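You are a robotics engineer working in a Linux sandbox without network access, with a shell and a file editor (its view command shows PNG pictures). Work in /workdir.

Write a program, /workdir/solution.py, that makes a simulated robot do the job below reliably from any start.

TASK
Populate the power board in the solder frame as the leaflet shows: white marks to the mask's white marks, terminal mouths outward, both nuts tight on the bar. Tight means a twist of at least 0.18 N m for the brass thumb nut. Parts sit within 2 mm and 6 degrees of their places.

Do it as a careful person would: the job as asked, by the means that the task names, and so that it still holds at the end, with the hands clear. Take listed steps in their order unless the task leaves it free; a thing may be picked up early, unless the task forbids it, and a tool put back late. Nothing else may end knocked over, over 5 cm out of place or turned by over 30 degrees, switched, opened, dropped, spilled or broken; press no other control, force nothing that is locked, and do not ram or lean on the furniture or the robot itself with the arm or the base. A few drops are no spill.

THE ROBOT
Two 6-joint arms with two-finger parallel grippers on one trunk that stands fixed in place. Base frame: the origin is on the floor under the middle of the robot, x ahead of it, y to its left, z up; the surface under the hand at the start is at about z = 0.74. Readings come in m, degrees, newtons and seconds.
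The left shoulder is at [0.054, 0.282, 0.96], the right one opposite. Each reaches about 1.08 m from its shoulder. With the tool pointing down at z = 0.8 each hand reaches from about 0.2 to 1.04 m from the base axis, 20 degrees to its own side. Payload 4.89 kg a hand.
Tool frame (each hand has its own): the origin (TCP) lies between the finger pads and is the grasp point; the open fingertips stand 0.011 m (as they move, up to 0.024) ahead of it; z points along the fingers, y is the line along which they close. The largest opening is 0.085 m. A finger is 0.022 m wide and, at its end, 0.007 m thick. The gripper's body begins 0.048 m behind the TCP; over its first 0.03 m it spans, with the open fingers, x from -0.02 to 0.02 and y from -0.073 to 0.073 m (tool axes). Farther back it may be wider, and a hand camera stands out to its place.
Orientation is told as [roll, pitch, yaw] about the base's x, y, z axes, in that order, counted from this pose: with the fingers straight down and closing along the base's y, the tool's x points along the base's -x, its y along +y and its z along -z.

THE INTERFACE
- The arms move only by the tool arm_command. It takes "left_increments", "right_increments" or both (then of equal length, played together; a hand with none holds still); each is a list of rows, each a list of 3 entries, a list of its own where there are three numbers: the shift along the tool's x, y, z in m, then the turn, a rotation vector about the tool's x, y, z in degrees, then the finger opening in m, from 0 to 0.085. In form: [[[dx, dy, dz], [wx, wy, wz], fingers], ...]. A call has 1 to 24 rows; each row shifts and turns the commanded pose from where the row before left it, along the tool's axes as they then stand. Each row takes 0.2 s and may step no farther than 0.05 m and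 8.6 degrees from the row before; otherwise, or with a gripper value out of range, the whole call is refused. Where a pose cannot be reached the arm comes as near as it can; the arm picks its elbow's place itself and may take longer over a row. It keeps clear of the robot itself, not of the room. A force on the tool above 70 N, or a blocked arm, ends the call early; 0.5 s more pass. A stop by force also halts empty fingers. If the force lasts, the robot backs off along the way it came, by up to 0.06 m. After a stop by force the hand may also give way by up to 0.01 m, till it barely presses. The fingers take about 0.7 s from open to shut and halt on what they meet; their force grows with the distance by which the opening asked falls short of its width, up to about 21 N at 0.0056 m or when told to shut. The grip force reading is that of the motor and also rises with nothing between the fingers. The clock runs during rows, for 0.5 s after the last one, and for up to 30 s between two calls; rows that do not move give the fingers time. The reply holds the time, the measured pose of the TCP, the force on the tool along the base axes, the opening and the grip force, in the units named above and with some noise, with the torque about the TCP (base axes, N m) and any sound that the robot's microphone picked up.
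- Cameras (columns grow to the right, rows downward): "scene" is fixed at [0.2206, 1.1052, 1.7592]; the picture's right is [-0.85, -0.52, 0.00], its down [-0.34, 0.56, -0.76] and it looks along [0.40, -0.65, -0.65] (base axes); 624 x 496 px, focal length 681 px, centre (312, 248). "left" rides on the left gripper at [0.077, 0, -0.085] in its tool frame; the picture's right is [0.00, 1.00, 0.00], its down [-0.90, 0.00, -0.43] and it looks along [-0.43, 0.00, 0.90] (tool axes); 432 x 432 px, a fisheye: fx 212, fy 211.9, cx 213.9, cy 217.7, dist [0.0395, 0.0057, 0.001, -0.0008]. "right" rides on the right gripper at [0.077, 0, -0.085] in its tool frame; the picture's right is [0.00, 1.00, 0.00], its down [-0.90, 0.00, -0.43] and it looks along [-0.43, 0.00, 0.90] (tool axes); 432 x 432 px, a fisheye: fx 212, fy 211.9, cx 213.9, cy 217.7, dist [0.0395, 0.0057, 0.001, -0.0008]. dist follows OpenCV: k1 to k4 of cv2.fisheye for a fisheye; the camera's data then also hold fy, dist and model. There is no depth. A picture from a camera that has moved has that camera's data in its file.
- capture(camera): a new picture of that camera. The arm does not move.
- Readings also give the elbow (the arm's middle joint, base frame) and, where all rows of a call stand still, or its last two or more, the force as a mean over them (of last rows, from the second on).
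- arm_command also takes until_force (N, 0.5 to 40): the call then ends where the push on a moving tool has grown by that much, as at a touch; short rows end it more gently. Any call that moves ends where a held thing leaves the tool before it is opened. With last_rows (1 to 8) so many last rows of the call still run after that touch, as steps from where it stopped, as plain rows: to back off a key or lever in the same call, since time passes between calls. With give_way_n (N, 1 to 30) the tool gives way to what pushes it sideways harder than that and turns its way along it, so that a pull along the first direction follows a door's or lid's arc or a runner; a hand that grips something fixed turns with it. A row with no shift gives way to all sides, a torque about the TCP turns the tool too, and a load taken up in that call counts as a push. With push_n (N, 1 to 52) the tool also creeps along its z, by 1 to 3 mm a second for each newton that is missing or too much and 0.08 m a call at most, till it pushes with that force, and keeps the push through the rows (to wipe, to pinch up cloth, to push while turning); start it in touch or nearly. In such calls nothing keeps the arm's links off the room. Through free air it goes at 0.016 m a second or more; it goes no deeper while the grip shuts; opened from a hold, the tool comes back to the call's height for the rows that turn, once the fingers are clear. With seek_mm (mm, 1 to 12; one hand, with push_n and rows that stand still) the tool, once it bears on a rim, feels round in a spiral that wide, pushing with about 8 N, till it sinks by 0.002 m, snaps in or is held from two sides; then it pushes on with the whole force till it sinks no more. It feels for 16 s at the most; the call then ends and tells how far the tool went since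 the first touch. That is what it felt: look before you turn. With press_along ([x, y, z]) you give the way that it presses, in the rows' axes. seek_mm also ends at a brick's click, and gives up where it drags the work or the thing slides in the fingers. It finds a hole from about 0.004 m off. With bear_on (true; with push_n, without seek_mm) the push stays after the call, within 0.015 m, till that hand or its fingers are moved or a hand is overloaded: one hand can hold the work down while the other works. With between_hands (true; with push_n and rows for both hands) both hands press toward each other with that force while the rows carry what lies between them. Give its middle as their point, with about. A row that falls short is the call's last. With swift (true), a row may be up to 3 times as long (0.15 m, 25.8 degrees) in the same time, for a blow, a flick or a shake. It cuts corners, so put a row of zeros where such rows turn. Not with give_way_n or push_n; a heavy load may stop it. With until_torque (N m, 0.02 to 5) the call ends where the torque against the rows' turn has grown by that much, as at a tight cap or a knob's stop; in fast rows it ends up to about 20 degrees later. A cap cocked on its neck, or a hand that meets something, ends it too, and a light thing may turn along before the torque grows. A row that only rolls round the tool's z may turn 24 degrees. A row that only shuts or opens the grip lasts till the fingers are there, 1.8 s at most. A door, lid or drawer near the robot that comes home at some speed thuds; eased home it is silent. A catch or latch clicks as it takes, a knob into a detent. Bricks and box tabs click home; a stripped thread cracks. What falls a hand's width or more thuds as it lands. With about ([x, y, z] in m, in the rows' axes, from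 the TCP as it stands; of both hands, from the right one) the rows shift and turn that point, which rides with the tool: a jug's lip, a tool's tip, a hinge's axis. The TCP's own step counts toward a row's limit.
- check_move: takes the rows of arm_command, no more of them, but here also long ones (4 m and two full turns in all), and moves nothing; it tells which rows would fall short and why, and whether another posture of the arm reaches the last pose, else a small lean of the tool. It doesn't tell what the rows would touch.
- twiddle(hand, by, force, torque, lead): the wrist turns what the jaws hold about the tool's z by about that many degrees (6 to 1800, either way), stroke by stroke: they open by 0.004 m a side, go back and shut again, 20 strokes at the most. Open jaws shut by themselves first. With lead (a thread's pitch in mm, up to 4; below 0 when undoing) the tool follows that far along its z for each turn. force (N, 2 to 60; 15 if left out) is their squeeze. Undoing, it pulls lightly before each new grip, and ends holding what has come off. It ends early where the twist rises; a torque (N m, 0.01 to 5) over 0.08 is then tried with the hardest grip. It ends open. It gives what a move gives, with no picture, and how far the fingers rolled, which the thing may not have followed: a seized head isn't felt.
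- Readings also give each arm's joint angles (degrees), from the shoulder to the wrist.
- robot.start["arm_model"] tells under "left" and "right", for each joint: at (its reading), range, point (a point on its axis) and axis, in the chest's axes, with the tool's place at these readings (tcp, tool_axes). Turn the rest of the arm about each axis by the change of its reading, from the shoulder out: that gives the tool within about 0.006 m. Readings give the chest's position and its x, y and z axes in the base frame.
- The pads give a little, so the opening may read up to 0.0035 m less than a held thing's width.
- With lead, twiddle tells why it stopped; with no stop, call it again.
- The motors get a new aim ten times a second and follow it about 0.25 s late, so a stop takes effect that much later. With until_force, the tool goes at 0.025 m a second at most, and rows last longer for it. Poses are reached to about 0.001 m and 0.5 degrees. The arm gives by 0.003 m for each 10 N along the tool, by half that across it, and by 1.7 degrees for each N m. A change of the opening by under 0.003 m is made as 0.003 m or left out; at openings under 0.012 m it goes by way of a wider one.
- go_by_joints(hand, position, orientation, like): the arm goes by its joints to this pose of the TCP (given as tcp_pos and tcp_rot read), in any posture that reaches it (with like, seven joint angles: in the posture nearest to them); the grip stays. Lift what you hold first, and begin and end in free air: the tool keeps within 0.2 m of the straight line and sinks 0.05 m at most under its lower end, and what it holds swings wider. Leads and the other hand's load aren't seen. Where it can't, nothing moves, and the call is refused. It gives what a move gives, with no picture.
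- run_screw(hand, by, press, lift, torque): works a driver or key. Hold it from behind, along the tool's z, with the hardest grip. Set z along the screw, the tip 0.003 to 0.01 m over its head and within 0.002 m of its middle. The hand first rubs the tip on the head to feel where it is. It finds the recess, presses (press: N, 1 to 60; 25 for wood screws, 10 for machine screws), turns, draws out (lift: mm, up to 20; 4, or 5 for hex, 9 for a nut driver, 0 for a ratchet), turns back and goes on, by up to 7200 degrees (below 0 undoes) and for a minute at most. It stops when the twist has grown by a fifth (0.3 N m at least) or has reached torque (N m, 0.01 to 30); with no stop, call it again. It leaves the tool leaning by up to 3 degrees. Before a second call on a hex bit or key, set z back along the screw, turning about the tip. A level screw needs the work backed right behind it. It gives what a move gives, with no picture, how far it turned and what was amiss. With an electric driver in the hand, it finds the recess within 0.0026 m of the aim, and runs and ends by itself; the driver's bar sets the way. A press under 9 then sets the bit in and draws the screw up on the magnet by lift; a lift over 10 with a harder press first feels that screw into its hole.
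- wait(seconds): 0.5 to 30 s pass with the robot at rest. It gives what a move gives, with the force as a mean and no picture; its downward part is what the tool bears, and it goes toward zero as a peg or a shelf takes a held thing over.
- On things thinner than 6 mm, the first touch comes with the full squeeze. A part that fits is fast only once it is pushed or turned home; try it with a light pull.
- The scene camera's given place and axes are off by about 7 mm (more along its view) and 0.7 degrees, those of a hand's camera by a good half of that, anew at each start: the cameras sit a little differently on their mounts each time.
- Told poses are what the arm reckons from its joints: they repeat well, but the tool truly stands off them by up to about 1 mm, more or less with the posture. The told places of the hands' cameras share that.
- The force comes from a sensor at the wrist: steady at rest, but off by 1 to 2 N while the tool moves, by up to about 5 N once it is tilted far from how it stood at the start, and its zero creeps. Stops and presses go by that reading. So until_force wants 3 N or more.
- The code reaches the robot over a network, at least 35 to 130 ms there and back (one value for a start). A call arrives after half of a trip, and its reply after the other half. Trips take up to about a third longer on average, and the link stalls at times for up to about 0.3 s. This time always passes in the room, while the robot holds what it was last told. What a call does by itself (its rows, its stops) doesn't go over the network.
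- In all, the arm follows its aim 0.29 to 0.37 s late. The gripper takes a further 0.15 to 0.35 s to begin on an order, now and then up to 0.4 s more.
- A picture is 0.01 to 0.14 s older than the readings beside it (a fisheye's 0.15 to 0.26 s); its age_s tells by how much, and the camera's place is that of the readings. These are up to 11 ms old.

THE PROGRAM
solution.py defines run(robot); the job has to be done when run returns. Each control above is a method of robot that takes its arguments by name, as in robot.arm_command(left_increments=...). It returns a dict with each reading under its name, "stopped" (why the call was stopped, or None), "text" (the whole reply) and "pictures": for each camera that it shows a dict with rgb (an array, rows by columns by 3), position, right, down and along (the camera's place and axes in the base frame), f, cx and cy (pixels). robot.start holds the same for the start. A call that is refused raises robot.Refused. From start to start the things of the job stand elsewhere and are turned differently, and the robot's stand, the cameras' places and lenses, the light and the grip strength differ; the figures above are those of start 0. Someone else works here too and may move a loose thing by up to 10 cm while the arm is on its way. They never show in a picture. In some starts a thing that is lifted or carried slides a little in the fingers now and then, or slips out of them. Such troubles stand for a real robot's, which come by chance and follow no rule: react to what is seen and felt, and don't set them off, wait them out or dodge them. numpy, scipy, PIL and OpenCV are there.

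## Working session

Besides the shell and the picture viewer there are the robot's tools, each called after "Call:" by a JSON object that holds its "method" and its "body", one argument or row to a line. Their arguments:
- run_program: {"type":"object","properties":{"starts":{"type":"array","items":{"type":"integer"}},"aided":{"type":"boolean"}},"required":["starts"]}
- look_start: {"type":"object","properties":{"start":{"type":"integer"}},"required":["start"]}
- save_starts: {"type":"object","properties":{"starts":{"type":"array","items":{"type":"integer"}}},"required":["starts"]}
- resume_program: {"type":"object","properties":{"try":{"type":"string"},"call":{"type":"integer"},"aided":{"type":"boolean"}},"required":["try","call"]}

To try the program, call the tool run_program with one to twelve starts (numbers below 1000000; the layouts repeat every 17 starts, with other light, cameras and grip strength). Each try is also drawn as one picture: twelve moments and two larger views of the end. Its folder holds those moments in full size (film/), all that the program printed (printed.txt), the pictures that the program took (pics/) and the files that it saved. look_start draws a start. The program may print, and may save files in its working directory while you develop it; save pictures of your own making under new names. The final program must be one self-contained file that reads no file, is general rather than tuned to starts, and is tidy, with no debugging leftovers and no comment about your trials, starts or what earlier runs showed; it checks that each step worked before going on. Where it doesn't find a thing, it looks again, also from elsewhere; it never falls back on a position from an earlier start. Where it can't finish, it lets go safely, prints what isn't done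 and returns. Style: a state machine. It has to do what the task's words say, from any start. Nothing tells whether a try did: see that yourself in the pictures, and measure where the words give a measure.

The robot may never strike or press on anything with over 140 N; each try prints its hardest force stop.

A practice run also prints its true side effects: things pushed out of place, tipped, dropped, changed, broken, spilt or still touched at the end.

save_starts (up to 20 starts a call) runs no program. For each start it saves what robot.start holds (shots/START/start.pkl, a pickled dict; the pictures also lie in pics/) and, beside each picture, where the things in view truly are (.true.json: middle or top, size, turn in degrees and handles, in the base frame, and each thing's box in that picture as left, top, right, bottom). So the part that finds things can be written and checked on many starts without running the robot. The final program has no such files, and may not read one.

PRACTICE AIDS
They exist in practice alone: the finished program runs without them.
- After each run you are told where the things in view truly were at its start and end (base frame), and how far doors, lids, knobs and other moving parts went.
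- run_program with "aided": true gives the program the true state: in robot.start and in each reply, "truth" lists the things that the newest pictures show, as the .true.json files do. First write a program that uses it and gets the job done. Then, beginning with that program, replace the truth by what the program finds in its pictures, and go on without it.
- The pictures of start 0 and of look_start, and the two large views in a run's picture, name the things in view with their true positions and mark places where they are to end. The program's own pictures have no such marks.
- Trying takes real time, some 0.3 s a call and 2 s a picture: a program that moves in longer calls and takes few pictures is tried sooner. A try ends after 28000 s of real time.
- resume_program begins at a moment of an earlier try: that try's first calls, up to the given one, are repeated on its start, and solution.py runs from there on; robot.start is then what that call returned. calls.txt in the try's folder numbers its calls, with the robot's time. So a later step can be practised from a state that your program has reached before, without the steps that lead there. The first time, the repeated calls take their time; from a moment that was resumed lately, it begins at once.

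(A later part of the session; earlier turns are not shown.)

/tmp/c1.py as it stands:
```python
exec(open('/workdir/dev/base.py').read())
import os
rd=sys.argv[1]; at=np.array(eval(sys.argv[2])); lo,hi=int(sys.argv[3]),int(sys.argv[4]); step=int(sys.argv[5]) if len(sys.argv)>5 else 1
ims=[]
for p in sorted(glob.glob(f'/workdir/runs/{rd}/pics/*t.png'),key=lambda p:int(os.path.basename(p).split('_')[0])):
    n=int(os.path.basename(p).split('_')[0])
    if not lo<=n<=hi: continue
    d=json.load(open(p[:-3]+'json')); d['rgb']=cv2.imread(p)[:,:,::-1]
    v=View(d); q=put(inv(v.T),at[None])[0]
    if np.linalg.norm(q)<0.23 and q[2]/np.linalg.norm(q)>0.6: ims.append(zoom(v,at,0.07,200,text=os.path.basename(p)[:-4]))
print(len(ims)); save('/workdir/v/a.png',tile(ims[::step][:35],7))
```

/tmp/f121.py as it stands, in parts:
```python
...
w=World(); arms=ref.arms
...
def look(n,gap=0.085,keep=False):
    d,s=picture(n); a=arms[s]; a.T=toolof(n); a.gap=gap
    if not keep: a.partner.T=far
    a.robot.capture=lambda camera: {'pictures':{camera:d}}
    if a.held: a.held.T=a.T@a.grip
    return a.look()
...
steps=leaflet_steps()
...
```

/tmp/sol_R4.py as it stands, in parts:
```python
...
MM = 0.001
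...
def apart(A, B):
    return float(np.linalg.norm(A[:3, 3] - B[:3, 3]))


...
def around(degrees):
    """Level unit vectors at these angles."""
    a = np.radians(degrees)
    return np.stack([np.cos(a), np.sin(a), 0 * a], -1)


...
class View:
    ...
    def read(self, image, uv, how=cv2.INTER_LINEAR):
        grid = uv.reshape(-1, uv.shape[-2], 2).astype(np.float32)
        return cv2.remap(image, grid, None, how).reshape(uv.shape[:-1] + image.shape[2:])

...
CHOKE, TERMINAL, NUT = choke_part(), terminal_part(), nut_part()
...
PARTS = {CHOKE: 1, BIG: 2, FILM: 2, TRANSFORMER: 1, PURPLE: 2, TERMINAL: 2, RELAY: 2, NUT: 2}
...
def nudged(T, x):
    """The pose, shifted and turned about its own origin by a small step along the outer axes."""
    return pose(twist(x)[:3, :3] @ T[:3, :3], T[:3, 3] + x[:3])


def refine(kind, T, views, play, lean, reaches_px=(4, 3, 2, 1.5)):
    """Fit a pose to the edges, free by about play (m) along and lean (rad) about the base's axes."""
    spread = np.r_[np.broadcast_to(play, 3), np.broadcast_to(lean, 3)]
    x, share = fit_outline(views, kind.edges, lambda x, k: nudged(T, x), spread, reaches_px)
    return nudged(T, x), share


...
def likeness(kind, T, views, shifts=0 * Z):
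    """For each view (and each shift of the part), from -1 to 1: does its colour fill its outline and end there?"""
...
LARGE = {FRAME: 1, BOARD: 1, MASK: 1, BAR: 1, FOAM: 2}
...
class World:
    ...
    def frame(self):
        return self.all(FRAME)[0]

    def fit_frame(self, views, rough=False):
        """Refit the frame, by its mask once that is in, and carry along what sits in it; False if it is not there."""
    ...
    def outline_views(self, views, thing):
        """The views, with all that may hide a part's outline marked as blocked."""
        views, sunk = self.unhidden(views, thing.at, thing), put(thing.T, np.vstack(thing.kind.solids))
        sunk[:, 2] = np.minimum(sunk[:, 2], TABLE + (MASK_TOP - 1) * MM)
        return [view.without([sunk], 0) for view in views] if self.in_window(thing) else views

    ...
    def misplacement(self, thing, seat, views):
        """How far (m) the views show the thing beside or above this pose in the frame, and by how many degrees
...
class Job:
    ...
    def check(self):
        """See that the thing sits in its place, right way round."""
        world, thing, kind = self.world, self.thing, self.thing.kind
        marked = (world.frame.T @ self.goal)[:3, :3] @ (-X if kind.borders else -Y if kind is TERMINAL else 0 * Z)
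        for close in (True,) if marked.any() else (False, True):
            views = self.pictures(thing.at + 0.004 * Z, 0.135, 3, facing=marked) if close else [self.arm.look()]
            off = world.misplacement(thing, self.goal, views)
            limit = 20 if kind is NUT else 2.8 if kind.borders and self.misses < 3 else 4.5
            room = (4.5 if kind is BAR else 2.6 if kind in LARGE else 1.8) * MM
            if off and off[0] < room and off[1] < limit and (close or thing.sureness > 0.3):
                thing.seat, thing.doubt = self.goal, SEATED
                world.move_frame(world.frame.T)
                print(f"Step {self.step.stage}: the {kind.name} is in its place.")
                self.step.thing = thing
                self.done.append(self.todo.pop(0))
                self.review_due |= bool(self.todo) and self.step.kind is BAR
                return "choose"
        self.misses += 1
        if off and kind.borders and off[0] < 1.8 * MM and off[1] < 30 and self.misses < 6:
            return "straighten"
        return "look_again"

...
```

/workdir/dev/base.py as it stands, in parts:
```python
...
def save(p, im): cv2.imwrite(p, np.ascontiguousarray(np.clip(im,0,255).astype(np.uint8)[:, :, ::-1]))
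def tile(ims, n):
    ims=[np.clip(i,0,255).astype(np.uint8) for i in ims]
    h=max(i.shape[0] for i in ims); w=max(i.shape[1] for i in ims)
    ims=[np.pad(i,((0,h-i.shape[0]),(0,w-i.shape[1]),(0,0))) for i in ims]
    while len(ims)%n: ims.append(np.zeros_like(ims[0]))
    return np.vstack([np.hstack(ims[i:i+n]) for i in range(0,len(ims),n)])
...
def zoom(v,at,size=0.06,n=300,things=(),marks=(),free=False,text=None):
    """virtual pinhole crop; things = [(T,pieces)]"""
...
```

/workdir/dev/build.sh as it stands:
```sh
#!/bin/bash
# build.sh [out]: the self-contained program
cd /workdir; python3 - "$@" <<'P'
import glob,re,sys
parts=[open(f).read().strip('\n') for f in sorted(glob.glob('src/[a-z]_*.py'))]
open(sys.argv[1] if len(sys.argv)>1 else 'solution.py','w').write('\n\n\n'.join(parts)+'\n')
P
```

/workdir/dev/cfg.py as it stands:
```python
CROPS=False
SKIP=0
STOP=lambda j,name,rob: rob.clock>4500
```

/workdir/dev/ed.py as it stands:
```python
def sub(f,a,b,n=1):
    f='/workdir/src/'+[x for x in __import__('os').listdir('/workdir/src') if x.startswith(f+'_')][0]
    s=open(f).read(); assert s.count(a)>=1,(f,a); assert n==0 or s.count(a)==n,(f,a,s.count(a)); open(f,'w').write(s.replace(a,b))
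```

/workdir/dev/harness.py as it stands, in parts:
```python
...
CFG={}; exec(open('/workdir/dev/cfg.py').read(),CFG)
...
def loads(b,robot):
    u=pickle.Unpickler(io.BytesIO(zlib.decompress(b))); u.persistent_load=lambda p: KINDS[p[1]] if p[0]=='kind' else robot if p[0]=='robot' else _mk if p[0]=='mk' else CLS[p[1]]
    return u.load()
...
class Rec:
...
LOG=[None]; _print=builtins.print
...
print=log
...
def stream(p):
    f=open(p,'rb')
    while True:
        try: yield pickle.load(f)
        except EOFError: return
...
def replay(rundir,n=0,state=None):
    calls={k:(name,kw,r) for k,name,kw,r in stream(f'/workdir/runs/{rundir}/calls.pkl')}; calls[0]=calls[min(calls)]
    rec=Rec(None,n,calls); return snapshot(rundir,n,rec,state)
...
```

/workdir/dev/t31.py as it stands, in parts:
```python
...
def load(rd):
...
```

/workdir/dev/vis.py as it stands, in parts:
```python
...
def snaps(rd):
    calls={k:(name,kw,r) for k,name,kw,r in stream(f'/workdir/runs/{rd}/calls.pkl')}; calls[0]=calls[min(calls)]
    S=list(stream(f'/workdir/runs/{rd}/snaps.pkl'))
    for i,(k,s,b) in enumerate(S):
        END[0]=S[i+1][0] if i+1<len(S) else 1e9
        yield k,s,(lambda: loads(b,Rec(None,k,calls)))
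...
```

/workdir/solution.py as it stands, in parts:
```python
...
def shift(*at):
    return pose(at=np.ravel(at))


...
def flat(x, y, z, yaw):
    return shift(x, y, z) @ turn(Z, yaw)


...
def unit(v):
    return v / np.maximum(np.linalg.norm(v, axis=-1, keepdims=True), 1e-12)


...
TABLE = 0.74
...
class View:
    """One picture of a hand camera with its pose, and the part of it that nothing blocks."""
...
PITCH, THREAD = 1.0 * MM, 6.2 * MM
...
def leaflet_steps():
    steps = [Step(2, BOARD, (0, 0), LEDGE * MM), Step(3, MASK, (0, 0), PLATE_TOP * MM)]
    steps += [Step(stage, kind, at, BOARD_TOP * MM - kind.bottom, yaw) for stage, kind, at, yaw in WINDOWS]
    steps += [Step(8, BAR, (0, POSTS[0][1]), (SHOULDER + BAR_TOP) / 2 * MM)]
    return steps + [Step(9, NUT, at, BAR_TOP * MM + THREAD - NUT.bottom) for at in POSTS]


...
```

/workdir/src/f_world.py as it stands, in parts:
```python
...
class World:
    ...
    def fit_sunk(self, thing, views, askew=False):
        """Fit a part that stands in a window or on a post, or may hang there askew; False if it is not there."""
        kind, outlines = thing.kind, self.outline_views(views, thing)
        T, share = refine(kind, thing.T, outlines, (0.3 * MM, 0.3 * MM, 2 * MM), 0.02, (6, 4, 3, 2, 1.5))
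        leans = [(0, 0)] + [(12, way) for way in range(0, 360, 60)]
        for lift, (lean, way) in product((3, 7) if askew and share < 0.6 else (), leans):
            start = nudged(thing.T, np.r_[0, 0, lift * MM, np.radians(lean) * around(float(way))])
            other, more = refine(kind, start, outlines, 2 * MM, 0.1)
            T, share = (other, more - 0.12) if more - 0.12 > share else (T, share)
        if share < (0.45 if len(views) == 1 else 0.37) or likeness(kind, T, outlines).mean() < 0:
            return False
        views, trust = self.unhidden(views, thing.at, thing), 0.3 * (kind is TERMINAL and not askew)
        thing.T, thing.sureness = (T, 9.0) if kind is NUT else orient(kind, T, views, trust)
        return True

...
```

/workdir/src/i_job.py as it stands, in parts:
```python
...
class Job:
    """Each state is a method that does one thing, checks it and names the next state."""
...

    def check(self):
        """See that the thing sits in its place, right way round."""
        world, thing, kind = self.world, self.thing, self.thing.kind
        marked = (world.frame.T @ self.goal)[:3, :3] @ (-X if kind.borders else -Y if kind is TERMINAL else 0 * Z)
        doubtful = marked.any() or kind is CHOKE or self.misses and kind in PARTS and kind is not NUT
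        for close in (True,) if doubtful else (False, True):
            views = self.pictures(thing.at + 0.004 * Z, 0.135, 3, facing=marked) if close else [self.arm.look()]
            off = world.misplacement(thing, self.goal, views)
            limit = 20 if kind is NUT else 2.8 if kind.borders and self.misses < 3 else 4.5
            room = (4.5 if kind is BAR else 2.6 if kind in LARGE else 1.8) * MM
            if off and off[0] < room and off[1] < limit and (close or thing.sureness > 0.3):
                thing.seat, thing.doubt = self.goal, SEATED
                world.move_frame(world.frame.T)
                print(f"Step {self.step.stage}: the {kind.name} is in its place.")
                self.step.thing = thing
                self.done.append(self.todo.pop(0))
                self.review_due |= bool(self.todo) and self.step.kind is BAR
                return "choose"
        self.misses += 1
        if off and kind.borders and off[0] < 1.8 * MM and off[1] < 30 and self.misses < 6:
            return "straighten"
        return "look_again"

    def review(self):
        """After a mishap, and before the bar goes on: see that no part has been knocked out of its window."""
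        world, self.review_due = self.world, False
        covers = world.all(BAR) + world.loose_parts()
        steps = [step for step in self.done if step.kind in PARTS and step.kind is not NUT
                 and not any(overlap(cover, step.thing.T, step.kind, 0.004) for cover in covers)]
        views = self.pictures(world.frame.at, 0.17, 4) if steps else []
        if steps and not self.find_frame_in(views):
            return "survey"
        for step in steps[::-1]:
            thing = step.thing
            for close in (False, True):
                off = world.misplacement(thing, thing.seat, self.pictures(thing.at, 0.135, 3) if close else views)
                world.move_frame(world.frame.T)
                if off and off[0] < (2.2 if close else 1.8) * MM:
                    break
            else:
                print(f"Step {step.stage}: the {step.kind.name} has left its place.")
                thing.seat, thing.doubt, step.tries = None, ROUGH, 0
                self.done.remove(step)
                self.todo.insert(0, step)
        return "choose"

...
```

```bash
cd /workdir && cat > /tmp/rival.py <<'EOF'
def rival(w,thing,seat,views,tag):
    kind=thing.kind; G=w.frame.T@seat; thing.T=G
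    o=w.outline_views(views,thing)
    T,share=refine(kind, G, o, (0.3 * MM, 0.3 * MM, 2 * MM), 0.02, (6, 4, 3, 2, 1.5))
    fits=[]
    for lift,(lean,way) in product((3,7),[(0, 0)] + [(12, way) for way in range(0, 360, 60)]):
        if share>0.8: fits=[(T,share)]; break
        fits.append(refine(kind, nudged(G, np.r_[0, 0, lift * MM, np.radians(lean) * around(float(way))]), o, 2 * MM, 0.1))
    B,more=max(fits,key=itemgetter(1))
    _print(tag,kind.name[:5],len(views),'seated %.2f L%.2f dz %.1f | askew %.2f L%.2f d %.1f | gain %.2f'%(share,likeness(kind,T,o).mean(),(T-G)[2,3]*1000,more,likeness(kind,B,o).mean(),apart(B,G)*1000,more-share),flush=True)
EOF
cat > /tmp/f4.py <<'EOF'
exec(open('/tmp/f121.py').read()); exec(open('/tmp/rival.py').read()); LOG[0]=io.StringIO()
for ns in ((196,),(198,200,202,204),(198,200,204),(198,202,204),(200,202,204),(731,733,735,737),(437,439,441,443),(386,388,390,392),(516,518,520,522),(341,343,345),(248,250,252)):
    views=[look(n) for n in ns]
    w.fit_frame(views,True); rival(w,ch,steps[2].seat,views,str(ns))
EOF
cat > /tmp/f5.py <<'EOF'
exec(open('/workdir/dev/harness.py').read()); LOG[0]=io.StringIO(); exec(open('/tmp/rival.py').read())
CFG.pop('STOP'); mp=World.misplacement; tag=['']
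def g(w,thing,seat,views):
    r=mp(w,thing,seat,views); T=thing.T
    if thing.kind in PARTS and thing.kind is not NUT and len(views)>1: rival(w,thing,seat,views,tag[0])
    thing.T=T; return r
World.misplacement=g
for rd in sys.argv[1:]:
    S=[(k,s,b) for k,s,b in stream(f'/workdir/runs/{rd}/snaps.pkl') if s in('check','review')]
    calls={k:(name,kw,r) for k,name,kw,r in stream(f'/workdir/runs/{rd}/calls.pkl') if any(0<=k-a<25 for a,_,_ in S)}; calls[0]=calls[min(calls)]
    last=[x for x in S if x[1]=='review'][-1]
    for k,s,b in S:
        j=loads(b,Rec(None,k,calls))
        if s=='review' and k!=last[0] or s=='check' and j.thing.kind not in (CHOKE,): continue
        tag[0]='%s %d %s'%(rd[4:],k,s)
        try: getattr(j,s)()
        except (Stop,Setback) as e: pass
EOF
(timeout 100 python3 /tmp/f5.py 045_start117 045_start119 045_start123 045_start127 044_start109 044_start110 > /tmp/o1.txt 2>&1 &
python3 /tmp/f4.py; timeout 80 python3 /tmp/f5.py 045_start130 045_start129 045_start131 045_start133 044_start115 > /tmp/o2.txt 2>&1; wait); cat /tmp/o1.txt /tmp/o2.txt | wc -l;  cat /tmp/o1.txt /tmp/o2.txt | awk '$4=="choke" || $NF>0.05'
```

```text
(196,) choke 1 seated 0.66 L0.12 dz 1.0 | askew 0.74 L0.13 d 3.4 | gain 0.08
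(198, 200, 202, 204) choke 4 seated 0.48 L0.19 dz -0.1 | askew 0.62 L0.47 d 5.8 | gain 0.14
(198, 200, 204) choke 3 seated 0.45 L0.26 dz 0.8 | askew 0.58 L0.45 d 4.5 | gain 0.13
(198, 202, 204) choke 3 seated 0.40 L0.21 dz -0.4 | askew 0.61 L0.42 d 5.6 | gain 0.22
(200, 202, 204) choke 3 seated 0.39 L0.29 dz 2.5 | askew 0.64 L0.46 d 6.1 | gain 0.25
(731, 733, 735, 737) choke 4 seated 0.60 L0.48 dz 4.8 | askew 0.72 L0.53 d 5.4 | gain 0.12
(437, 439, 441, 443) choke 4 seated 0.48 L0.21 dz -0.2 | askew 0.73 L0.51 d 5.6 | gain 0.25
(386, 388, 390, 392) choke 4 seated 0.53 L0.08 dz 1.6 | askew 0.60 L0.18 d 5.5 | gain 0.07
(516, 518, 520, 522) choke 4 seated 0.52 L0.41 dz 3.9 | askew 0.58 L0.40 d 4.8 | gain 0.06
(341, 343, 345) choke 3 seated 0.39 L0.20 dz 1.0 | askew 0.61 L0.42 d 6.3 | gain 0.22
(248, 250, 252) choke 3 seated 0.42 L0.23 dz 1.2 | askew 0.64 L0.58 d 6.5 | gain 0.22
110
start117 690 review purpl 4 seated 0.65 L0.71 dz 0.0 | askew 0.74 L0.60 d 1.9 | gain 0.09
start117 690 review film  4 seated 0.62 L0.55 dz 4.5 | askew 0.77 L0.56 d 4.1 | gain 0.16
start117 690 review large 4 seated 0.78 L0.64 dz 0.1 | askew 0.85 L0.61 d 1.2 | gain 0.06
start117 690 review choke 4 seated 0.54 L0.20 dz -0.6 | askew 0.59 L0.25 d 4.9 | gain 0.05
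start119 723 review purpl 4 seated 0.64 L0.70 dz -0.4 | askew 0.73 L0.62 d 1.4 | gain 0.08
start119 723 review film  4 seated 0.56 L0.61 dz 1.8 | askew 0.69 L0.64 d 1.0 | gain 0.12
start119 723 review choke 4 seated 0.59 L0.21 dz -0.7 | askew 0.55 L0.27 d 3.4 | gain -0.05
start123 814 review large 4 seated 0.76 L0.50 dz 0.4 | askew 0.82 L0.49 d 1.3 | gain 0.06
start123 814 review choke 4 seated 0.54 L0.39 dz -0.9 | askew 0.59 L0.42 d 1.0 | gain 0.05
start127 687 review film  4 seated 0.71 L0.31 dz 2.6 | askew 0.77 L0.31 d 2.6 | gain 0.07
start127 687 review large 4 seated 0.78 L0.59 dz 0.5 | askew 0.84 L0.58 d 0.8 | gain 0.06
start127 687 review choke 4 seated 0.62 L0.34 dz 0.5 | askew 0.62 L0.37 d 0.8 | gain -0.00
start109 803 review film  4 seated 0.72 L0.56 dz 3.1 | askew 0.81 L0.54 d 3.3 | gain 0.09
start110 301 review choke 4 seated 0.55 L0.33 dz -0.5 | askew 0.60 L0.32 d 0.7 | gain 0.04
start130 998 review relay 4 seated 0.61 L0.70 dz -0.5 | askew 0.68 L0.72 d 1.0 | gain 0.06
start130 998 review relay 4 seated 0.58 L0.61 dz -0.2 | askew 0.66 L0.59 d 1.2 | gain 0.08
start130 998 review purpl 4 seated 0.56 L0.71 dz -0.6 | askew 0.63 L0.63 d 1.5 | gain 0.08
start130 998 review choke 4 seated 0.40 L0.20 dz -0.3 | askew 0.42 L0.21 d 2.4 | gain 0.02
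start129 944 review choke 4 seated 0.64 L0.20 dz 0.1 | askew 0.54 L0.19 d 6.5 | gain -0.10
start131 588 review purpl 4 seated 0.56 L0.74 dz -0.1 | askew 0.64 L0.68 d 1.1 | gain 0.08
start133 656 review purpl 4 seated 0.67 L0.75 dz 0.0 | askew 0.73 L0.75 d 0.9 | gain 0.06
start133 656 review choke 4 seated 0.54 L0.22 dz 0.1 | askew 0.66 L0.21 d 0.7 | gain 0.12
start115 980 review purpl 4 seated 0.65 L0.69 dz -0.4 | askew 0.72 L0.63 d 1.1 | gain 0.07
start115 980 review film  4 seated 0.59 L0.46 dz 3.2 | askew 0.72 L0.64 d 0.5 | gain 0.13
```

```bash
cd /workdir && cat > /tmp/e23.py <<'EOF'
exec(open('/workdir/dev/ed.py').read())
sub('i','(2.2 if close else 1.8) * MM','2.4 * MM')
sub('f','''        leans = [(0, 0)] + [(12, way) for way in range(0, 360, 60)]
        for lift, (lean, way) in product((3, 7) if askew and share < 0.6 else (), leans):
            start = nudged(thing.T, np.r_[0, 0, lift * MM, np.radians(lean) * around(float(way))])
            other, more = refine(kind, start, outlines, 2 * MM, 0.1)
            T, share = (other, more - 0.12) if more - 0.12 > share else (T, share)
''','''        if share < 0.6 and len(views) > 1:
            leans = [0 * Z] + [np.radians(12) * around(float(way)) for way in range(0, 360, 60)]
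            starts = [nudged(thing.T, np.r_[0, 0, lift * MM, lean]) for lift in (3, 7) for lean in leans]
            other, more = max((refine(kind, start, outlines, 2 * MM, 0.1) for start in starts), key=itemgetter(1))
            if more - 0.12 > share and (askew or apart(other, thing.T) > 3 * MM):
                T, share = other, more - 0.12
''')
sub('f','''"""Fit a part that stands in a window or on a post, or may hang there askew; False if it is not there."""''',
'''"""Fit a part that stands in a window or on a post, or hangs there askew (as it is known to, with askew);
        False if it is not there."""''')
EOF
python3 /tmp/e23.py; cat > /tmp/f4.py <<'EOF'
exec(open('/tmp/f121.py').read()); LOG[0]=io.StringIO()
for ns in ((198,200,202,204),(198,200,204),(198,202,204),(200,202,204),(731,733,735,737),(437,439,441,443),(386,388,390,392),(516,518,520,522),(341,343,345),(248,250,252)):
    views=[look(n) for n in ns]
    w.fit_frame(views,True); _print(ns,w.misplacement(ch,steps[2].seat,views))
EOF
cat > /tmp/f5.py <<'EOF'
exec(open('/workdir/dev/harness.py').read()); LOG[0]=io.StringIO()
import re,textwrap
src=open('/tmp/src_ctx15b/i_job.py').read(); exec(textwrap.dedent(src[src.index('    def check(self):'):src.index('    def review(self):')])); Job.check=check
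CFG.pop('STOP'); mp=World.misplacement; tag=['']
def g(w,thing,seat,views):
    t=time.time(); r=mp(w,thing,seat,views)
    if len(views)>1: _print(tag[0],thing.kind.name[:5],len(views),'%.1f %.1f'%((r[0]*1000,r[1]) if r else (9.9,0)),'%.1fs'%(time.time()-t),flush=True)
    return r
World.misplacement=g
for rd in sys.argv[1:]:
    S=[(k,s,b) for k,s,b in stream(f'/workdir/runs/{rd}/snaps.pkl') if s in('check','review')]
    calls={k:(name,kw,r) for k,name,kw,r in stream(f'/workdir/runs/{rd}/calls.pkl') if any(0<=k-a<25 for a,_,_ in S)}; calls[0]=calls[min(calls)]
    for k,s,b in S:
        j=loads(b,Rec(None,k,calls))
        if s=='check' and j.thing.kind in LARGE: continue
        tag[0]='%s %d %s'%(rd[4:],k,s)
        try: getattr(j,s)()
        except (Stop,Setback) as e: pass
EOF
(timeout 130 python3 /tmp/f5.py 045_start117 045_start119 045_start123 045_start127 044_start109 044_start110 > /tmp/o1.txt 2>&1 &
python3 /tmp/f4.py; timeout 115 python3 /tmp/f5.py 045_start130 045_start129 045_start131 045_start133 044_start115 > /tmp/o2.txt 2>&1; wait); cat /tmp/o1.txt /tmp/o2.txt | wc -l;  cat /tmp/o1.txt /tmp/o2.txt | awk '$6>1.7 || ($3=="check" && ($7>2.8 || $4=="choke")) || NF!=8'; tail -qn1 /tmp/o1.txt /tmp/o2.txt
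```

```text
(198, 200, 202, 204) (np.float64(0.004529794565047208), np.float64(7.39388328563653))
(198, 200, 204) (np.float64(0.003157321136036951), np.float64(3.5773628543218474))
(198, 202, 204) (np.float64(0.005888325261327433), np.float64(16.687540545286197))
(200, 202, 204) (np.float64(0.004767364549644771), np.float64(6.7900441642683536))
(731, 733, 735, 737) (np.float64(0.004225635839399945), np.float64(8.01463234817836))
(437, 439, 441, 443) (np.float64(0.0043227038512918545), np.float64(7.839761415316701))
(386, 388, 390, 392) (np.float64(0.001075772108019624), np.float64(1.2210942964919664))
(516, 518, 520, 522) (np.float64(0.002911415213322611), np.float64(0.769594261385084))
(341, 343, 345) (np.float64(0.004952386139497889), np.float64(8.740111872252129))
(248, 250, 252) (np.float64(0.005211003992253716), np.float64(8.191090789468225))
249
start117 162 check choke 3 0.4 0.7 0.9s
start117 475 check purpl 3 0.2 3.7 0.3s
start117 690 review film  4 3.5 179.2 0.3s
start119 565 check purpl 3 0.4 3.8 0.3s
start123 306 check large 3 0.4 4.8 0.4s
start123 531 check purpl 3 0.6 7.4 0.4s
start123 543 check purpl 3 0.6 3.3 0.9s
start123 555 check purpl 3 0.4 2.9 0.5s
start127 532 check purpl 3 0.5 7.1 0.4s
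start109 255 check choke 3 0.7 3.6 1.0s
start109 803 review film  4 2.1 179.7 0.4s
start110 134 check choke 3 0.6 0.8 1.2s
start110 209 check large 3 0.6 5.7 0.9s
start130 207 check choke 3 0.3 2.7 1.0s
start130 260 check large 3 0.7 5.0 0.8s
start130 320 check large 3 0.7 3.8 0.4s
start130 337 check large 3 0.8 6.2 0.3s
start130 352 check large 3 0.7 5.5 0.8s
start130 368 check large 3 0.5 5.8 1.0s
start130 562 check purpl 3 0.8 9.0 0.3s
start130 641 check purpl 3 9.9 0.0 0.7s
start130 721 check purpl 3 0.5 7.1 0.8s
start130 749 check purpl 3 0.8 5.3 0.3s
start130 763 check purpl 3 0.4 7.8 0.3s
start129 485 check purpl 3 0.6 6.8 0.4s
start131 182 check large 3 0.3 6.1 0.3s
start131 237 check large 3 0.4 2.9 0.3s
start131 588 review film  4 2.4 179.7 0.3s
start133 378 check purpl 3 0.8 6.9 0.5s
start133 478 check purpl 3 0.4 4.6 0.4s
start133 625 check relay 3 0.7 3.9 0.3s
start115 183 check choke 3 0.5 1.1 1.1s
start115 511 check purpl 3 0.4 4.0 0.6s
start115 566 check purpl 3 0.3 3.4 0.4s
start110 301 review choke 4 0.3 1.9 1.8s
start115 584 review film  4 0.3 0.4 0.4s
```

```bash
cd /workdir && cat > /tmp/e24.py <<'EOF'
exec(open('/workdir/dev/ed.py').read())
sub('i','limit = 20 if kind is NUT else 2.8 if kind.borders and self.misses < 3 else 4.5','limit = 20 if kind is NUT else 5.5 if not kind.borders else 2.8 if self.misses < 3 else 4.5')
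EOF
python3 /tmp/e24.py; awk 'length>120{print FILENAME": "FNR}' src/*.py; sh dev/build.sh && diff /tmp/sol_R4.py solution.py; python3 -c "
import importlib.util
s=importlib.util.spec_from_file_location('s','/workdir/solution.py'); m=importlib.util.module_from_spec(s); s.loader.exec_module(m); print(m.run)"; cat > /tmp/f6.py <<'EOF'
exec(open('/workdir/dev/harness.py').read()); LOG[0]=sys.stdout; CFG.pop('STOP')
rd='045_start117'
for k,s in ((200,'put_in'),(221,'check')):
  for m in (0,1):
    j=replay(rd,k,s); j.misses=m
    try: print(k,s,m,getattr(j,s)())
    except Stop as e: print('stop',e)
EOF
timeout 60 python3 /tmp/f6.py | cut -c1-150; cp solution.py /tmp/sol_R5.py; cp -r src /tmp/src_ctx15c
```

```text
1186c1186,1187
<         """Fit a part that stands in a window or on a post, or may hang there askew; False if it is not there."""
---
>         """Fit a part that stands in a window or on a post, or hangs there askew (as it is known to, with askew);
>         False if it is not there."""
1189,1193c1190,1195
<         leans = [(0, 0)] + [(12, way) for way in range(0, 360, 60)]
<         for lift, (lean, way) in product((3, 7) if askew and share < 0.6 else (), leans):
<             start = nudged(thing.T, np.r_[0, 0, lift * MM, np.radians(lean) * around(float(way))])
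<             other, more = refine(kind, start, outlines, 2 * MM, 0.1)
<             T, share = (other, more - 0.12) if more - 0.12 > share else (T, share)
---
>         if share < 0.6 and len(views) > 1:
>             leans = [0 * Z] + [np.radians(12) * around(float(way)) for way in range(0, 360, 60)]
>             starts = [nudged(thing.T, np.r_[0, 0, lift * MM, lean]) for lift in (3, 7) for lean in leans]
>             other, more = max((refine(kind, start, outlines, 2 * MM, 0.1) for start in starts), key=itemgetter(1))
>             if more - 0.12 > share and (askew or apart(other, thing.T) > 3 * MM):
>                 T, share = other, more - 0.12
2534c2536,2539
<         if arm.fit_grip([view])[0] < 0.5 or outline_gap(thing.kind, grip, arm.grip) > 2.5 * MM:
---
>         share = arm.fit_grip([view])[0]
>         if self.misses and thing.kind in PARTS and outline_gap(thing.kind, grip, arm.grip) < 4.5 * MM:
>             arm.grip = grip  # After a miss both cameras have measured the grip, which tells more than this one.
>         if share < 0.5 or outline_gap(thing.kind, grip, arm.grip) > 2.5 * MM:
2584c2589,2590
<         for close in (True,) if marked.any() else (False, True):
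---
>         doubtful = marked.any() or kind is CHOKE or self.misses and kind in PARTS and kind is not NUT
>         for close in (True,) if doubtful else (False, True):
2587c2593
<             limit = 20 if kind is NUT else 2.8 if kind.borders and self.misses < 3 else 4.5
---
>             limit = 20 if kind is NUT else 5.5 if not kind.borders else 2.8 if self.misses < 3 else 4.5
2616c2622
<                 if off and off[0] < 3 * MM:
---
>                 if off and off[0] < 2.4 * MM:
<function run at 0x7fcec137ff60>
#200 t0 PUT_IN large capacitor
    fit_grip left 1 share 0.81 move [0.1 0.  0. ] [1.  0.2 3.7] off [0. 0. 0.] gap 24.7
    fit_large mask 1 0.78 [-0.1  0.2  1.6] yaw -0.05
    #204 left {'until_force': 4.0} F[0.4, 0.3, 1.6] row 16 (left hand): the force on the tool changed by as much as was asked; the commanded pose now 
    feel short 5.9
    #205 left {'until_force': 8.0} F[0.4, 0.2, 0.8] row 4 (left hand): the force on the tool changed by as much as was asked; the commanded pose now l
    feel short 6.0 8.0
    feel short 2.3
    seat True off [ 0.  -0.9  0.8] F [-0.8  0.6  2.7] tilt 15
200 put_in 0 check
#200 t0 PUT_IN large capacitor
    fit_grip left 1 share 0.81 move [0.1 0.  0. ] [1.  0.2 3.7] off [0. 0. 0.] gap 24.7
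    fit_large mask 1 0.78 [-0.1  0.2  1.6] yaw -0.05
    #204 left {'until_force': 4.0} F[0.4, 0.3, 1.6] row 16 (left hand): the force on the tool changed by as much as was asked; the commanded pose now 
    feel short 5.9
    #205 left {'until_force': 8.0} F[0.4, 0.2, 0.8] row 4 (left hand): the force on the tool changed by as much as was asked; the commanded pose now l
    feel short 6.0 8.0
    feel short 2.3
    seat True off [-0.5 -1.4  0.8] F [-0.8  0.6  2.7] tilt 15
200 put_in 1 check
#221 t0 CHECK large capacitor
    fit_large mask 3 0.72 [-0.1 -0.2  1.5] yaw -0.03
    sits 3 0.6mm 1.5deg [ 0.8 -0.9  0.8] [-0.5 -0.2  0.3] s1.23
Step 4: the large capacitor is in its place.
221 check 0 choose
#221 t0 CHECK large capacitor
    fit_large mask 3 0.72 [-0.1 -0.2  1.5] yaw -0.03
    sits 3 0.6mm 1.5deg [ 0.8 -0.9  0.8] [-0.5 -0.2  0.3] s1.23
Step 4: the large capacitor is in its place.
221 check 1 choose
```

Call:
{"method": "run_program", "body": {
  "starts": [128,132,134,135]
}}

```text
start 128: the program ran to its end; ended at 2006 s after 889 calls; force stops 0; side effects: none; picture: runs/047_start128/film.png
truly, at the start (base frame, m): solder frame middle [0.867, 0.106, 0.769], turned -75.0 degrees; blue transformer middle [0.898, 0.316, 0.756], turned -160.0 degrees; large black capacitor middle [0.636, 0.401, 0.752], turned 164.0 degrees; large black capacitor middle [0.694, -0.068, 0.753], turned -2.0 degrees; upright copper choke middle [0.629, -0.177, 0.757], turned 98.0 degrees; red film capacitor middle [0.625, 0.057, 0.746], turned 15.0 degrees; red film capacitor middle [0.686, 0.535, 0.746], turned 149.0 degrees; purple capacitor middle [0.673, -0.299, 0.749], turned 154.0 degrees; purple capacitor middle [0.605, 0.233, 0.749],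 turned 120.0 degrees; black relay middle [0.807, 0.308, 0.753], turned -152.0 degrees; black relay middle [0.734, -0.334, 0.753], turned 179.0 degrees; grey terminal block middle [0.766, 0.59, 0.747], turned 109.0 degrees; grey terminal block middle [0.808, -0.179, 0.747], turned 56.0 degrees; bare power board middle [0.959, 0.472, 0.757], turned 90.0 degrees; brown placement mask middle [0.943, -0.237, 0.757], turned 2.0 degrees; blue hold-down bar middle [0.712, 0.123, 0.747], turned -91.0 degrees
truly, at the end (base frame, m): solder frame middle [0.866, 0.106, 0.769], turned -75.0 degrees; blue transformer middle [0.848, 0.174, 0.762], turned -76.0 degrees; large black capacitor middle [0.897, 0.159, 0.766], turned 15.0 degrees; large black capacitor middle [0.887, 0.194, 0.766], turned 14.0 degrees; upright copper choke middle [0.919, 0.075, 0.763], turned 105.0 degrees; red film capacitor middle [0.859, 0.136, 0.759], turned -165.0 degrees; red film capacitor middle [0.928, 0.04, 0.759], turned -76.0 degrees; purple capacitor middle [0.876, 0.07, 0.762], turned 105.0 degrees; purple capacitor middle [0.885, 0.033, 0.762], turned 14.0 degrees; black relay middle [0.83, 0.07, 0.759], turned -75.0 degrees; black relay middle [0.817, 0.12, 0.759], turned -75.0 degrees; grey terminal block middle [0.804, 0.168, 0.759], turned -75.0 degrees; grey terminal block middle [0.843, 0.022, 0.759], turned -75.0 degrees; bare power board middle [0.866, 0.106, 0.765], turned -75.0 degrees; brown placement mask middle [0.866, 0.106, 0.77], turned -75.0 degrees; blue hold-down bar middle [0.823, 0.096, 0.78], turned -75.0 degrees
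Step 2: the board is in its place.
Step 3: the mask is in its place.
Step 4: the choke is in its place.
Step 4: the large capacitor is in its place.
Step 4: the large capacitor is in its place.
Step 5: the film capacitor is in its place.
Step 5: the film capacitor is in its place.
Step 5: the transformer is in its place.
Setback in state inspect: the purple capacitor slipped out
Step 6: the purple capacitor is in its place.
Step 6: the purple capacitor is in its place.
Step 7: the terminal is in its place.
Step 7: the terminal is in its place.
Step 7: the relay is in its place.
Step 7: the relay is in its place.
Step 8: the bar is in its place.
The nut holds a twist of 0.45 N m after 6.6 turns.
Step 9: the nut is in its place.
The nut holds a twist of 0.47 N m after 6.7 turns.
Step 9: the nut is in its place.

start 132: the program ran to its end; ended at 2752 s after 1165 calls; force stops 0; side effects: none; picture: runs/047_start132/film.png
truly, at the start (base frame, m): solder frame middle [0.862, -0.024, 0.769], turned -92.0 degrees; blue transformer middle [0.824, 0.186, 0.756], turned 75.0 degrees; large black capacitor middle [0.886, 0.464, 0.753], turned 83.0 degrees; large black capacitor middle [0.618, -0.435, 0.753], turned 103.0 degrees; upright copper choke middle [0.633, -0.361, 0.757], turned 1.0 degrees; red film capacitor middle [0.761, -0.434, 0.746], turned -152.0 degrees; red film capacitor middle [0.765, 0.445, 0.746], turned -16.0 degrees; purple capacitor middle [0.756, -0.167, 0.749], turned 1.0 degrees; purple capacitor middle [0.651, 0.401, 0.749], turned -4.0 degrees; black relay middle [0.617, 0.275, 0.753], turned 177.0 degrees; black relay middle [0.693, -0.179, 0.747], turned -144.0 degrees; grey terminal block middle [0.639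, 0.189, 0.747], turned 141.0 degrees; grey terminal block middle [0.668, -0.018, 0.747], turned -67.0 degrees; bare power board middle [0.97, 0.335, 0.757], turned 84.0 degrees; brown placement mask middle [0.885, -0.3, 0.757], turned -90.0 degrees; blue hold-down bar middle [0.736, -0.006, 0.747], turned -93.0 degrees
truly, at the end (base frame, m): solder frame middle [0.862, -0.024, 0.769], turned -92.0 degrees; blue transformer middle [0.864, 0.046, 0.762], turned -92.0 degrees; large black capacitor middle [0.906, 0.017, 0.766], turned -1.0 degrees; large black capacitor middle [0.907, 0.054, 0.766], turned -1.0 degrees; upright copper choke middle [0.903, -0.068, 0.763], turned 88.0 degrees; red film capacitor middle [0.862, 0.006, 0.759], turned 178.0 degrees; red film capacitor middle [0.902, -0.105, 0.759], turned -92.0 degrees; purple capacitor middle [0.859, -0.1, 0.762], turned -2.0 degrees; purple capacitor middle [0.86, -0.062, 0.762], turned 88.0 degrees; black relay middle [0.816, -0.049, 0.759], turned -92.0 degrees; black relay middle [0.818, 0.003, 0.759], turned -92.0 degrees; grey terminal block middle [0.82, 0.052, 0.759], turned -92.0 degrees; grey terminal block middle [0.815, -0.098, 0.759], turned -92.0 degrees; bare power board middle [0.862, -0.024, 0.765], turned -92.0 degrees; brown placement mask middle [0.861, -0.024, 0.77], turned -92.0 degrees; blue hold-down bar middle [0.817, -0.023, 0.78], turned -92.0 degrees
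Step 2: the board is in its place.
Step 3: the mask is in its place.
Step 4: the choke is in its place.
Step 4: the large capacitor is in its place.
Step 4: the large capacitor is in its place.
Step 5: the film capacitor is in its place.
Step 5: the film capacitor is in its place.
Step 5: the transformer is in its place.
Step 6: the purple capacitor is in its place.
Step 6: the purple capacitor is in its place.
Step 7: the terminal is in its place.
Step 7: the terminal is in its place.
Step 7: the relay is in its place.
Step 7: the relay is in its place.
Step 8: the bar is in its place.
The nut holds a twist of 0.29 N m after 6.8 turns.
Step 9: the nut is in its place.
The nut holds a twist of 0.26 N m after 6.1 turns.
Step 9: the nut is in its place.

start 134: the program ran to its end; ended at 2171 s after 1001 calls; force stops 0; side effects: none; picture: runs/047_start134/film.png
truly, at the start (base frame, m): solder frame middle [0.88, 0.051, 0.769], turned -87.0 degrees; blue transformer middle [0.868, 0.386, 0.756], turned 7.0 degrees; large black capacitor middle [0.659, 0.24, 0.752], turned 123.0 degrees; large black capacitor middle [0.706, -0.149, 0.753], turned -74.0 degrees; upright copper choke middle [1.027, 0.097, 0.757], turned -114.0 degrees; red film capacitor middle [0.848, -0.467, 0.746], turned -5.0 degrees; red film capacitor middle [0.739, 0.495, 0.746], turned 80.0 degrees; purple capacitor middle [0.658, -0.337, 0.749], turned 106.0 degrees; purple capacitor middle [0.851, 0.423, 0.749], turned -25.0 degrees; black relay middle [0.728, 0.467, 0.754], turned -88.0 degrees; black relay middle [0.776, -0.131, 0.753], turned -62.0 degrees; grey terminal block middle [0.903, 0.514, 0.747], turned 170.0 degrees; grey terminal block middle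 [0.728, -0.291, 0.752], turned -133.0 degrees; bare power board middle [0.966, 0.356, 0.757], turned -98.0 degrees; brown placement mask middle [1.032, -0.267, 0.757], turned 42.0 degrees; blue hold-down bar middle [0.733, 0.058, 0.747], turned 89.0 degrees
truly, at the end (base frame, m): solder frame middle [0.879, 0.05, 0.769], turned -87.0 degrees; blue transformer middle [0.876, 0.12, 0.762], turned -87.0 degrees; large black capacitor middle [0.918, 0.132, 0.766], turned 3.0 degrees; large black capacitor middle [0.92, 0.095, 0.766], turned 4.0 degrees; upright copper choke middle [0.924, 0.009, 0.763], turned -87.0 degrees; red film capacitor middle [0.926, -0.028, 0.759], turned 92.0 degrees; red film capacitor middle [0.877, 0.08, 0.759], turned 3.0 degrees; purple capacitor middle [0.881, 0.012, 0.762], turned 93.0 degrees; purple capacitor middle [0.883, -0.026, 0.762], turned 4.0 degrees; black relay middle [0.834, 0.074, 0.759], turned -88.0 degrees; black relay middle [0.836, 0.022, 0.759], turned -87.0 degrees; grey terminal block middle [0.832, 0.123, 0.759], turned -87.0 degrees; grey terminal block middle [0.839, -0.027, 0.759], turned -87.0 degrees; bare power board middle [0.879, 0.05, 0.765], turned -87.0 degrees; brown placement mask middle [0.879, 0.05, 0.77], turned -87.0 degrees; blue hold-down bar middle [0.835, 0.048, 0.78], turned 93.0 degrees
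Step 2: the board is in its place.
Step 3: the mask is in its place.
Step 4: the choke is in its place.
Step 4: the large capacitor is in its place.
Step 4: the large capacitor is in its place.
Step 5: the film capacitor is in its place.
Step 5: the film capacitor is in its place.
Step 5: the transformer is in its place.
Step 6: the purple capacitor is in its place.
Step 6: the purple capacitor is in its place.
Step 7: the terminal is in its place.
Step 7: the terminal is in its place.
Step 7: the relay is in its place.
Step 7: the relay is in its place.
Step 8: the bar is in its place.
The nut holds a twist of 0.28 N m after 9.7 turns.
Step 9: the nut is in its place.
Setback in state lift: the nut slipped out
The nut holds a twist of 0.28 N m after 8.9 turns.
Step 9: the nut is in its place.

start 135: the program ran to its end; ended at 1822 s after 827 calls; force stops 0; side effects: none; picture: runs/047_start135/film.png
truly, at the start (base frame, m): solder frame middle [0.84, -0.027, 0.769], turned -93.0 degrees; blue transformer middle [0.823, 0.463, 0.756], turned -160.0 degrees; large black capacitor middle [0.813, 0.335, 0.752], turned -90.0 degrees; large black capacitor middle [0.747, -0.423, 0.753], turned 20.0 degrees; upright copper choke middle [0.688, -0.196, 0.765], turned -69.0 degrees; red film capacitor middle [0.669, -0.422, 0.746], turned 97.0 degrees; red film capacitor middle [0.731, 0.411, 0.746], turned -19.0 degrees; purple capacitor middle [0.973, -0.191, 0.749], turned 88.0 degrees; purple capacitor middle [0.71, 0.16, 0.749], turned -19.0 degrees; black relay middle [0.756, 0.5, 0.753], turned -47.0 degrees; black relay middle [0.617, -0.295, 0.753], turned 137.0 degrees; grey terminal block middle [0.633, -0.041, 0.747], turned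 79.0 degrees; grey terminal block middle [0.778, -0.461, 0.747], turned 43.0 degrees; bare power board middle [1.012, 0.329, 0.757], turned 6.0 degrees; brown placement mask middle [0.94, -0.361, 0.757], turned 169.0 degrees; blue hold-down bar middle [0.69, -0.029, 0.747], turned 91.0 degrees
truly, at the end (base frame, m): solder frame middle [0.839, -0.028, 0.769], turned -93.0 degrees; blue transformer middle [0.842, 0.042, 0.762], turned -93.0 degrees; large black capacitor middle [0.886, 0.05, 0.766], turned -3.0 degrees; large black capacitor middle [0.884, 0.013, 0.766], turned -1.0 degrees; upright copper choke middle [0.88, -0.073, 0.763], turned -93.0 degrees; red film capacitor middle [0.841, 0.002, 0.759], turned 177.0 degrees; red film capacitor middle [0.878, -0.11, 0.759], turned 87.0 degrees; purple capacitor middle [0.837, -0.066, 0.762], turned 85.0 degrees; purple capacitor middle [0.835, -0.104, 0.762], turned -2.0 degrees; black relay middle [0.796, 0.0, 0.759], turned -93.0 degrees; black relay middle [0.793, -0.053, 0.759], turned -93.0 degrees; grey terminal block middle [0.799, 0.049, 0.759], turned -93.0 degrees; grey terminal block middle [0.792, -0.102, 0.759], turned -93.0 degrees; bare power board middle [0.839, -0.028, 0.765], turned -93.0 degrees; brown placement mask middle [0.839, -0.028, 0.77], turned -93.0 degrees; blue hold-down bar middle [0.795, -0.026, 0.78], turned 88.0 degrees
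Step 2: the board is in its place.
Step 3: the mask is in its place.
Step 4: the choke is in its place.
Step 4: the large capacitor is in its place.
Step 4: the large capacitor is in its place.
Step 5: the film capacitor is in its place.
Step 5: the film capacitor is in its place.
Step 5: the transformer is in its place.
Step 6: the purple capacitor is in its place.
Step 6: the purple capacitor is in its place.
Step 7: the terminal is in its place.
Step 7: the terminal is in its place.
Step 7: the relay is in its place.
Step 7: the relay is in its place.
Step 8: the bar is in its place.
The nut holds a twist of 0.41 N m after 6.7 turns.
Step 9: the nut is in its place.
The nut holds a twist of 0.40 N m after 6.1 turns.
Step 9: the nut is in its place.
```

```bash
cd /workdir && cat > /tmp/c3.py <<'EOF'
exec(open('/workdir/dev/base.py').read())
import os
F={'046_start118':(.84,-.028,-93),'046_start120':(.842,.17,-85),'046_start121':(.869,.119,-100),'046_start124':(.899,.057,-97),'046_start125':(.858,.178,106),'046_start126':(.871,.061,-86),
'047_start128':(.866,.106,-75),'047_start132':(.862,-.024,-92),'047_start134':(.879,.05,-87),'047_start135':(.839,-.028,-93)}
ims=[]
for rd,(x,y,a) in F.items():
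    ps=sorted(glob.glob(f'/workdir/runs/{rd}/pics/*t.png'),key=lambda p:-int(os.path.basename(p).split('_')[0]))[:40]
    for st in leaflet_steps()[-2:]:
        G=flat(x,y,TABLE,a)@st.seat; T=G@shift(0,0,-THREAD)
        for p in ps:
            d=json.load(open(p[:-3]+'json')); q=T[:3,3]-d['position']
            if np.linalg.norm(q)<0.2 and unit(q)@d['along']>0.8:
                d['rgb']=cv2.imread(p)[:,:,::-1]; ims.append(zoom(View(d),T[:3,3],.075,260,[(T,NUT.edges)],text=rd[-3:]+' '+os.path.basename(p)[:-4])); break
save('/workdir/v/a.png',tile(ims,6))
EOF
python3 /tmp/c3.py; grep -n "def tighten" -A32 solution.py; grep -n "^TIGHT\|SNUG" solution.py | head -3; cmp solution.py runs/047_start135/solution.py && echo same; grep -n "open(\|pickle\|truth\|import " solution.py
```

```text
2733:    def tighten(self):
2734-        """Turn on over two corners of the nut in small steps, and read the twist at rest after each."""
2735-        arm, axis = self.arm, shift(self.thing.at)
2736-        readings = [arm.torque_about(self.thing.at)]
2737-        self.shut_on_nut()
2738-        for angle in np.linspace(0, 60, 10)[1:]:
2739-            arm.follow([axis @ turn(Z, -angle) @ inv(axis) @ self.stroke[0]], still=1)
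2740-            readings.append(arm.torque_about(self.thing.at))
2741-        arm.fingers(NUT_OPENING)
2742-        readings.append(arm.torque_about(self.thing.at))
2743-        twists = np.sort(readings - np.linspace(readings[0], readings[-1], len(readings)))
2744-        if twists[-1] >= (TIGHT if self.turns < 9 else TIGHT - 0.06) and twists[-2] > SNUG:
2745-            print(f"The nut holds a twist of {twists[-1]:.2f} N m after {self.turns:.1f} turns.")
2746-            arm.rise()
2747-            return "check"
2748-        self.turn_back()
2749-        return "run_down"
2750-
2751-    # ---- when something goes wrong, and the end
2752-
2753-    def find_dropped(self):
2754-        """Look below the hand for what has slipped out of it."""
2755-        world, arm, thing = self.world, self.arm, self.thing
2756-        for each in self.arms.values():
2757-            each.held = None
2758-        self.part_hands()
2759-        arm.rise()
2760-        world.things.remove(thing)
2761-        below = np.r_[thing.at[:2], TABLE]
2762-        views = self.pictures(below, 0.22, 3)
2763-        known = list(world.things)
2764-        if thing.kind in LARGE:
2765-            world.find_large(thing.kind, views, HEIGHTS)
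2108:SNUG, TIGHT = 0.12, 0.26
2728:        snug = self.arm.spin(way, until_torque=SNUG)
2744:        if twists[-1] >= (TIGHT if self.turns < 9 else TIGHT - 0.06) and twists[-2] > SNUG:
same
12:import copy
13:from functools import lru_cache, partial
14:from itertools import product
15:from operator import itemgetter
17:import cv2
18:import numpy as np
19:from scipy.spatial import ConvexHull, QhullError
20:from scipy.spatial.transform import Rotation
```

View /workdir/v/a.png

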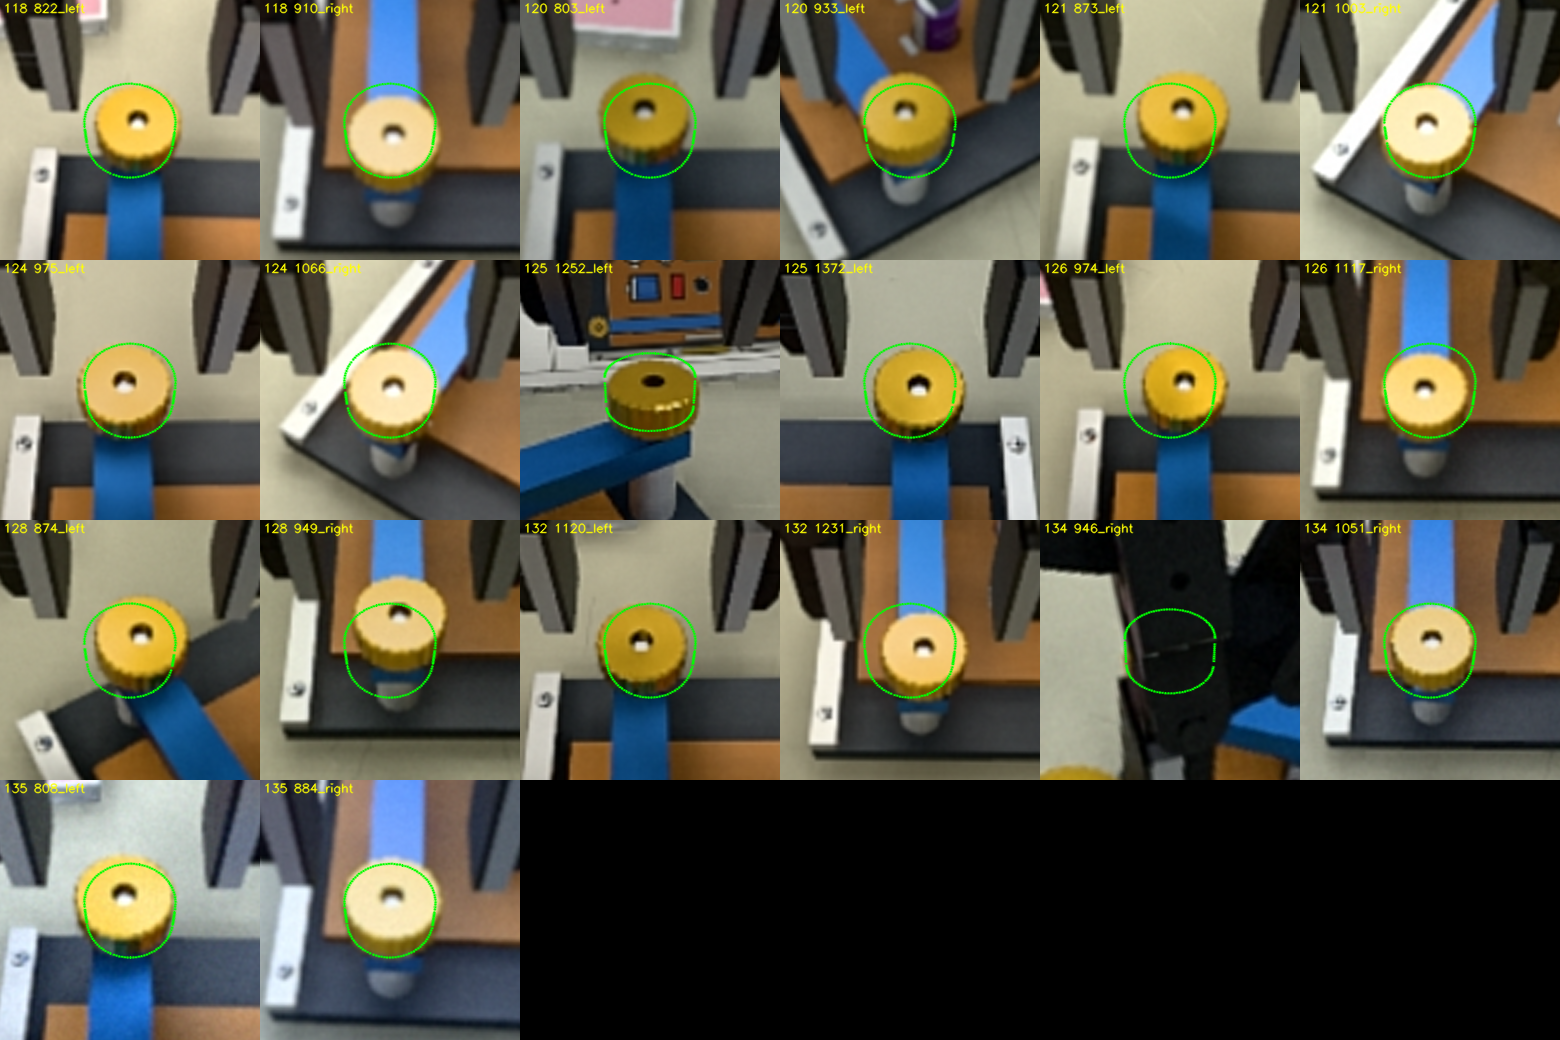

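```bash
cd /workdir && python3 /tmp/c1.py 047_start134 "list((flat(.879,.05,TABLE,-87)@leaflet_steps()[-2].seat)[:3,3]-[0,0,.0062])" 780 1060 1
```

```text
11
```

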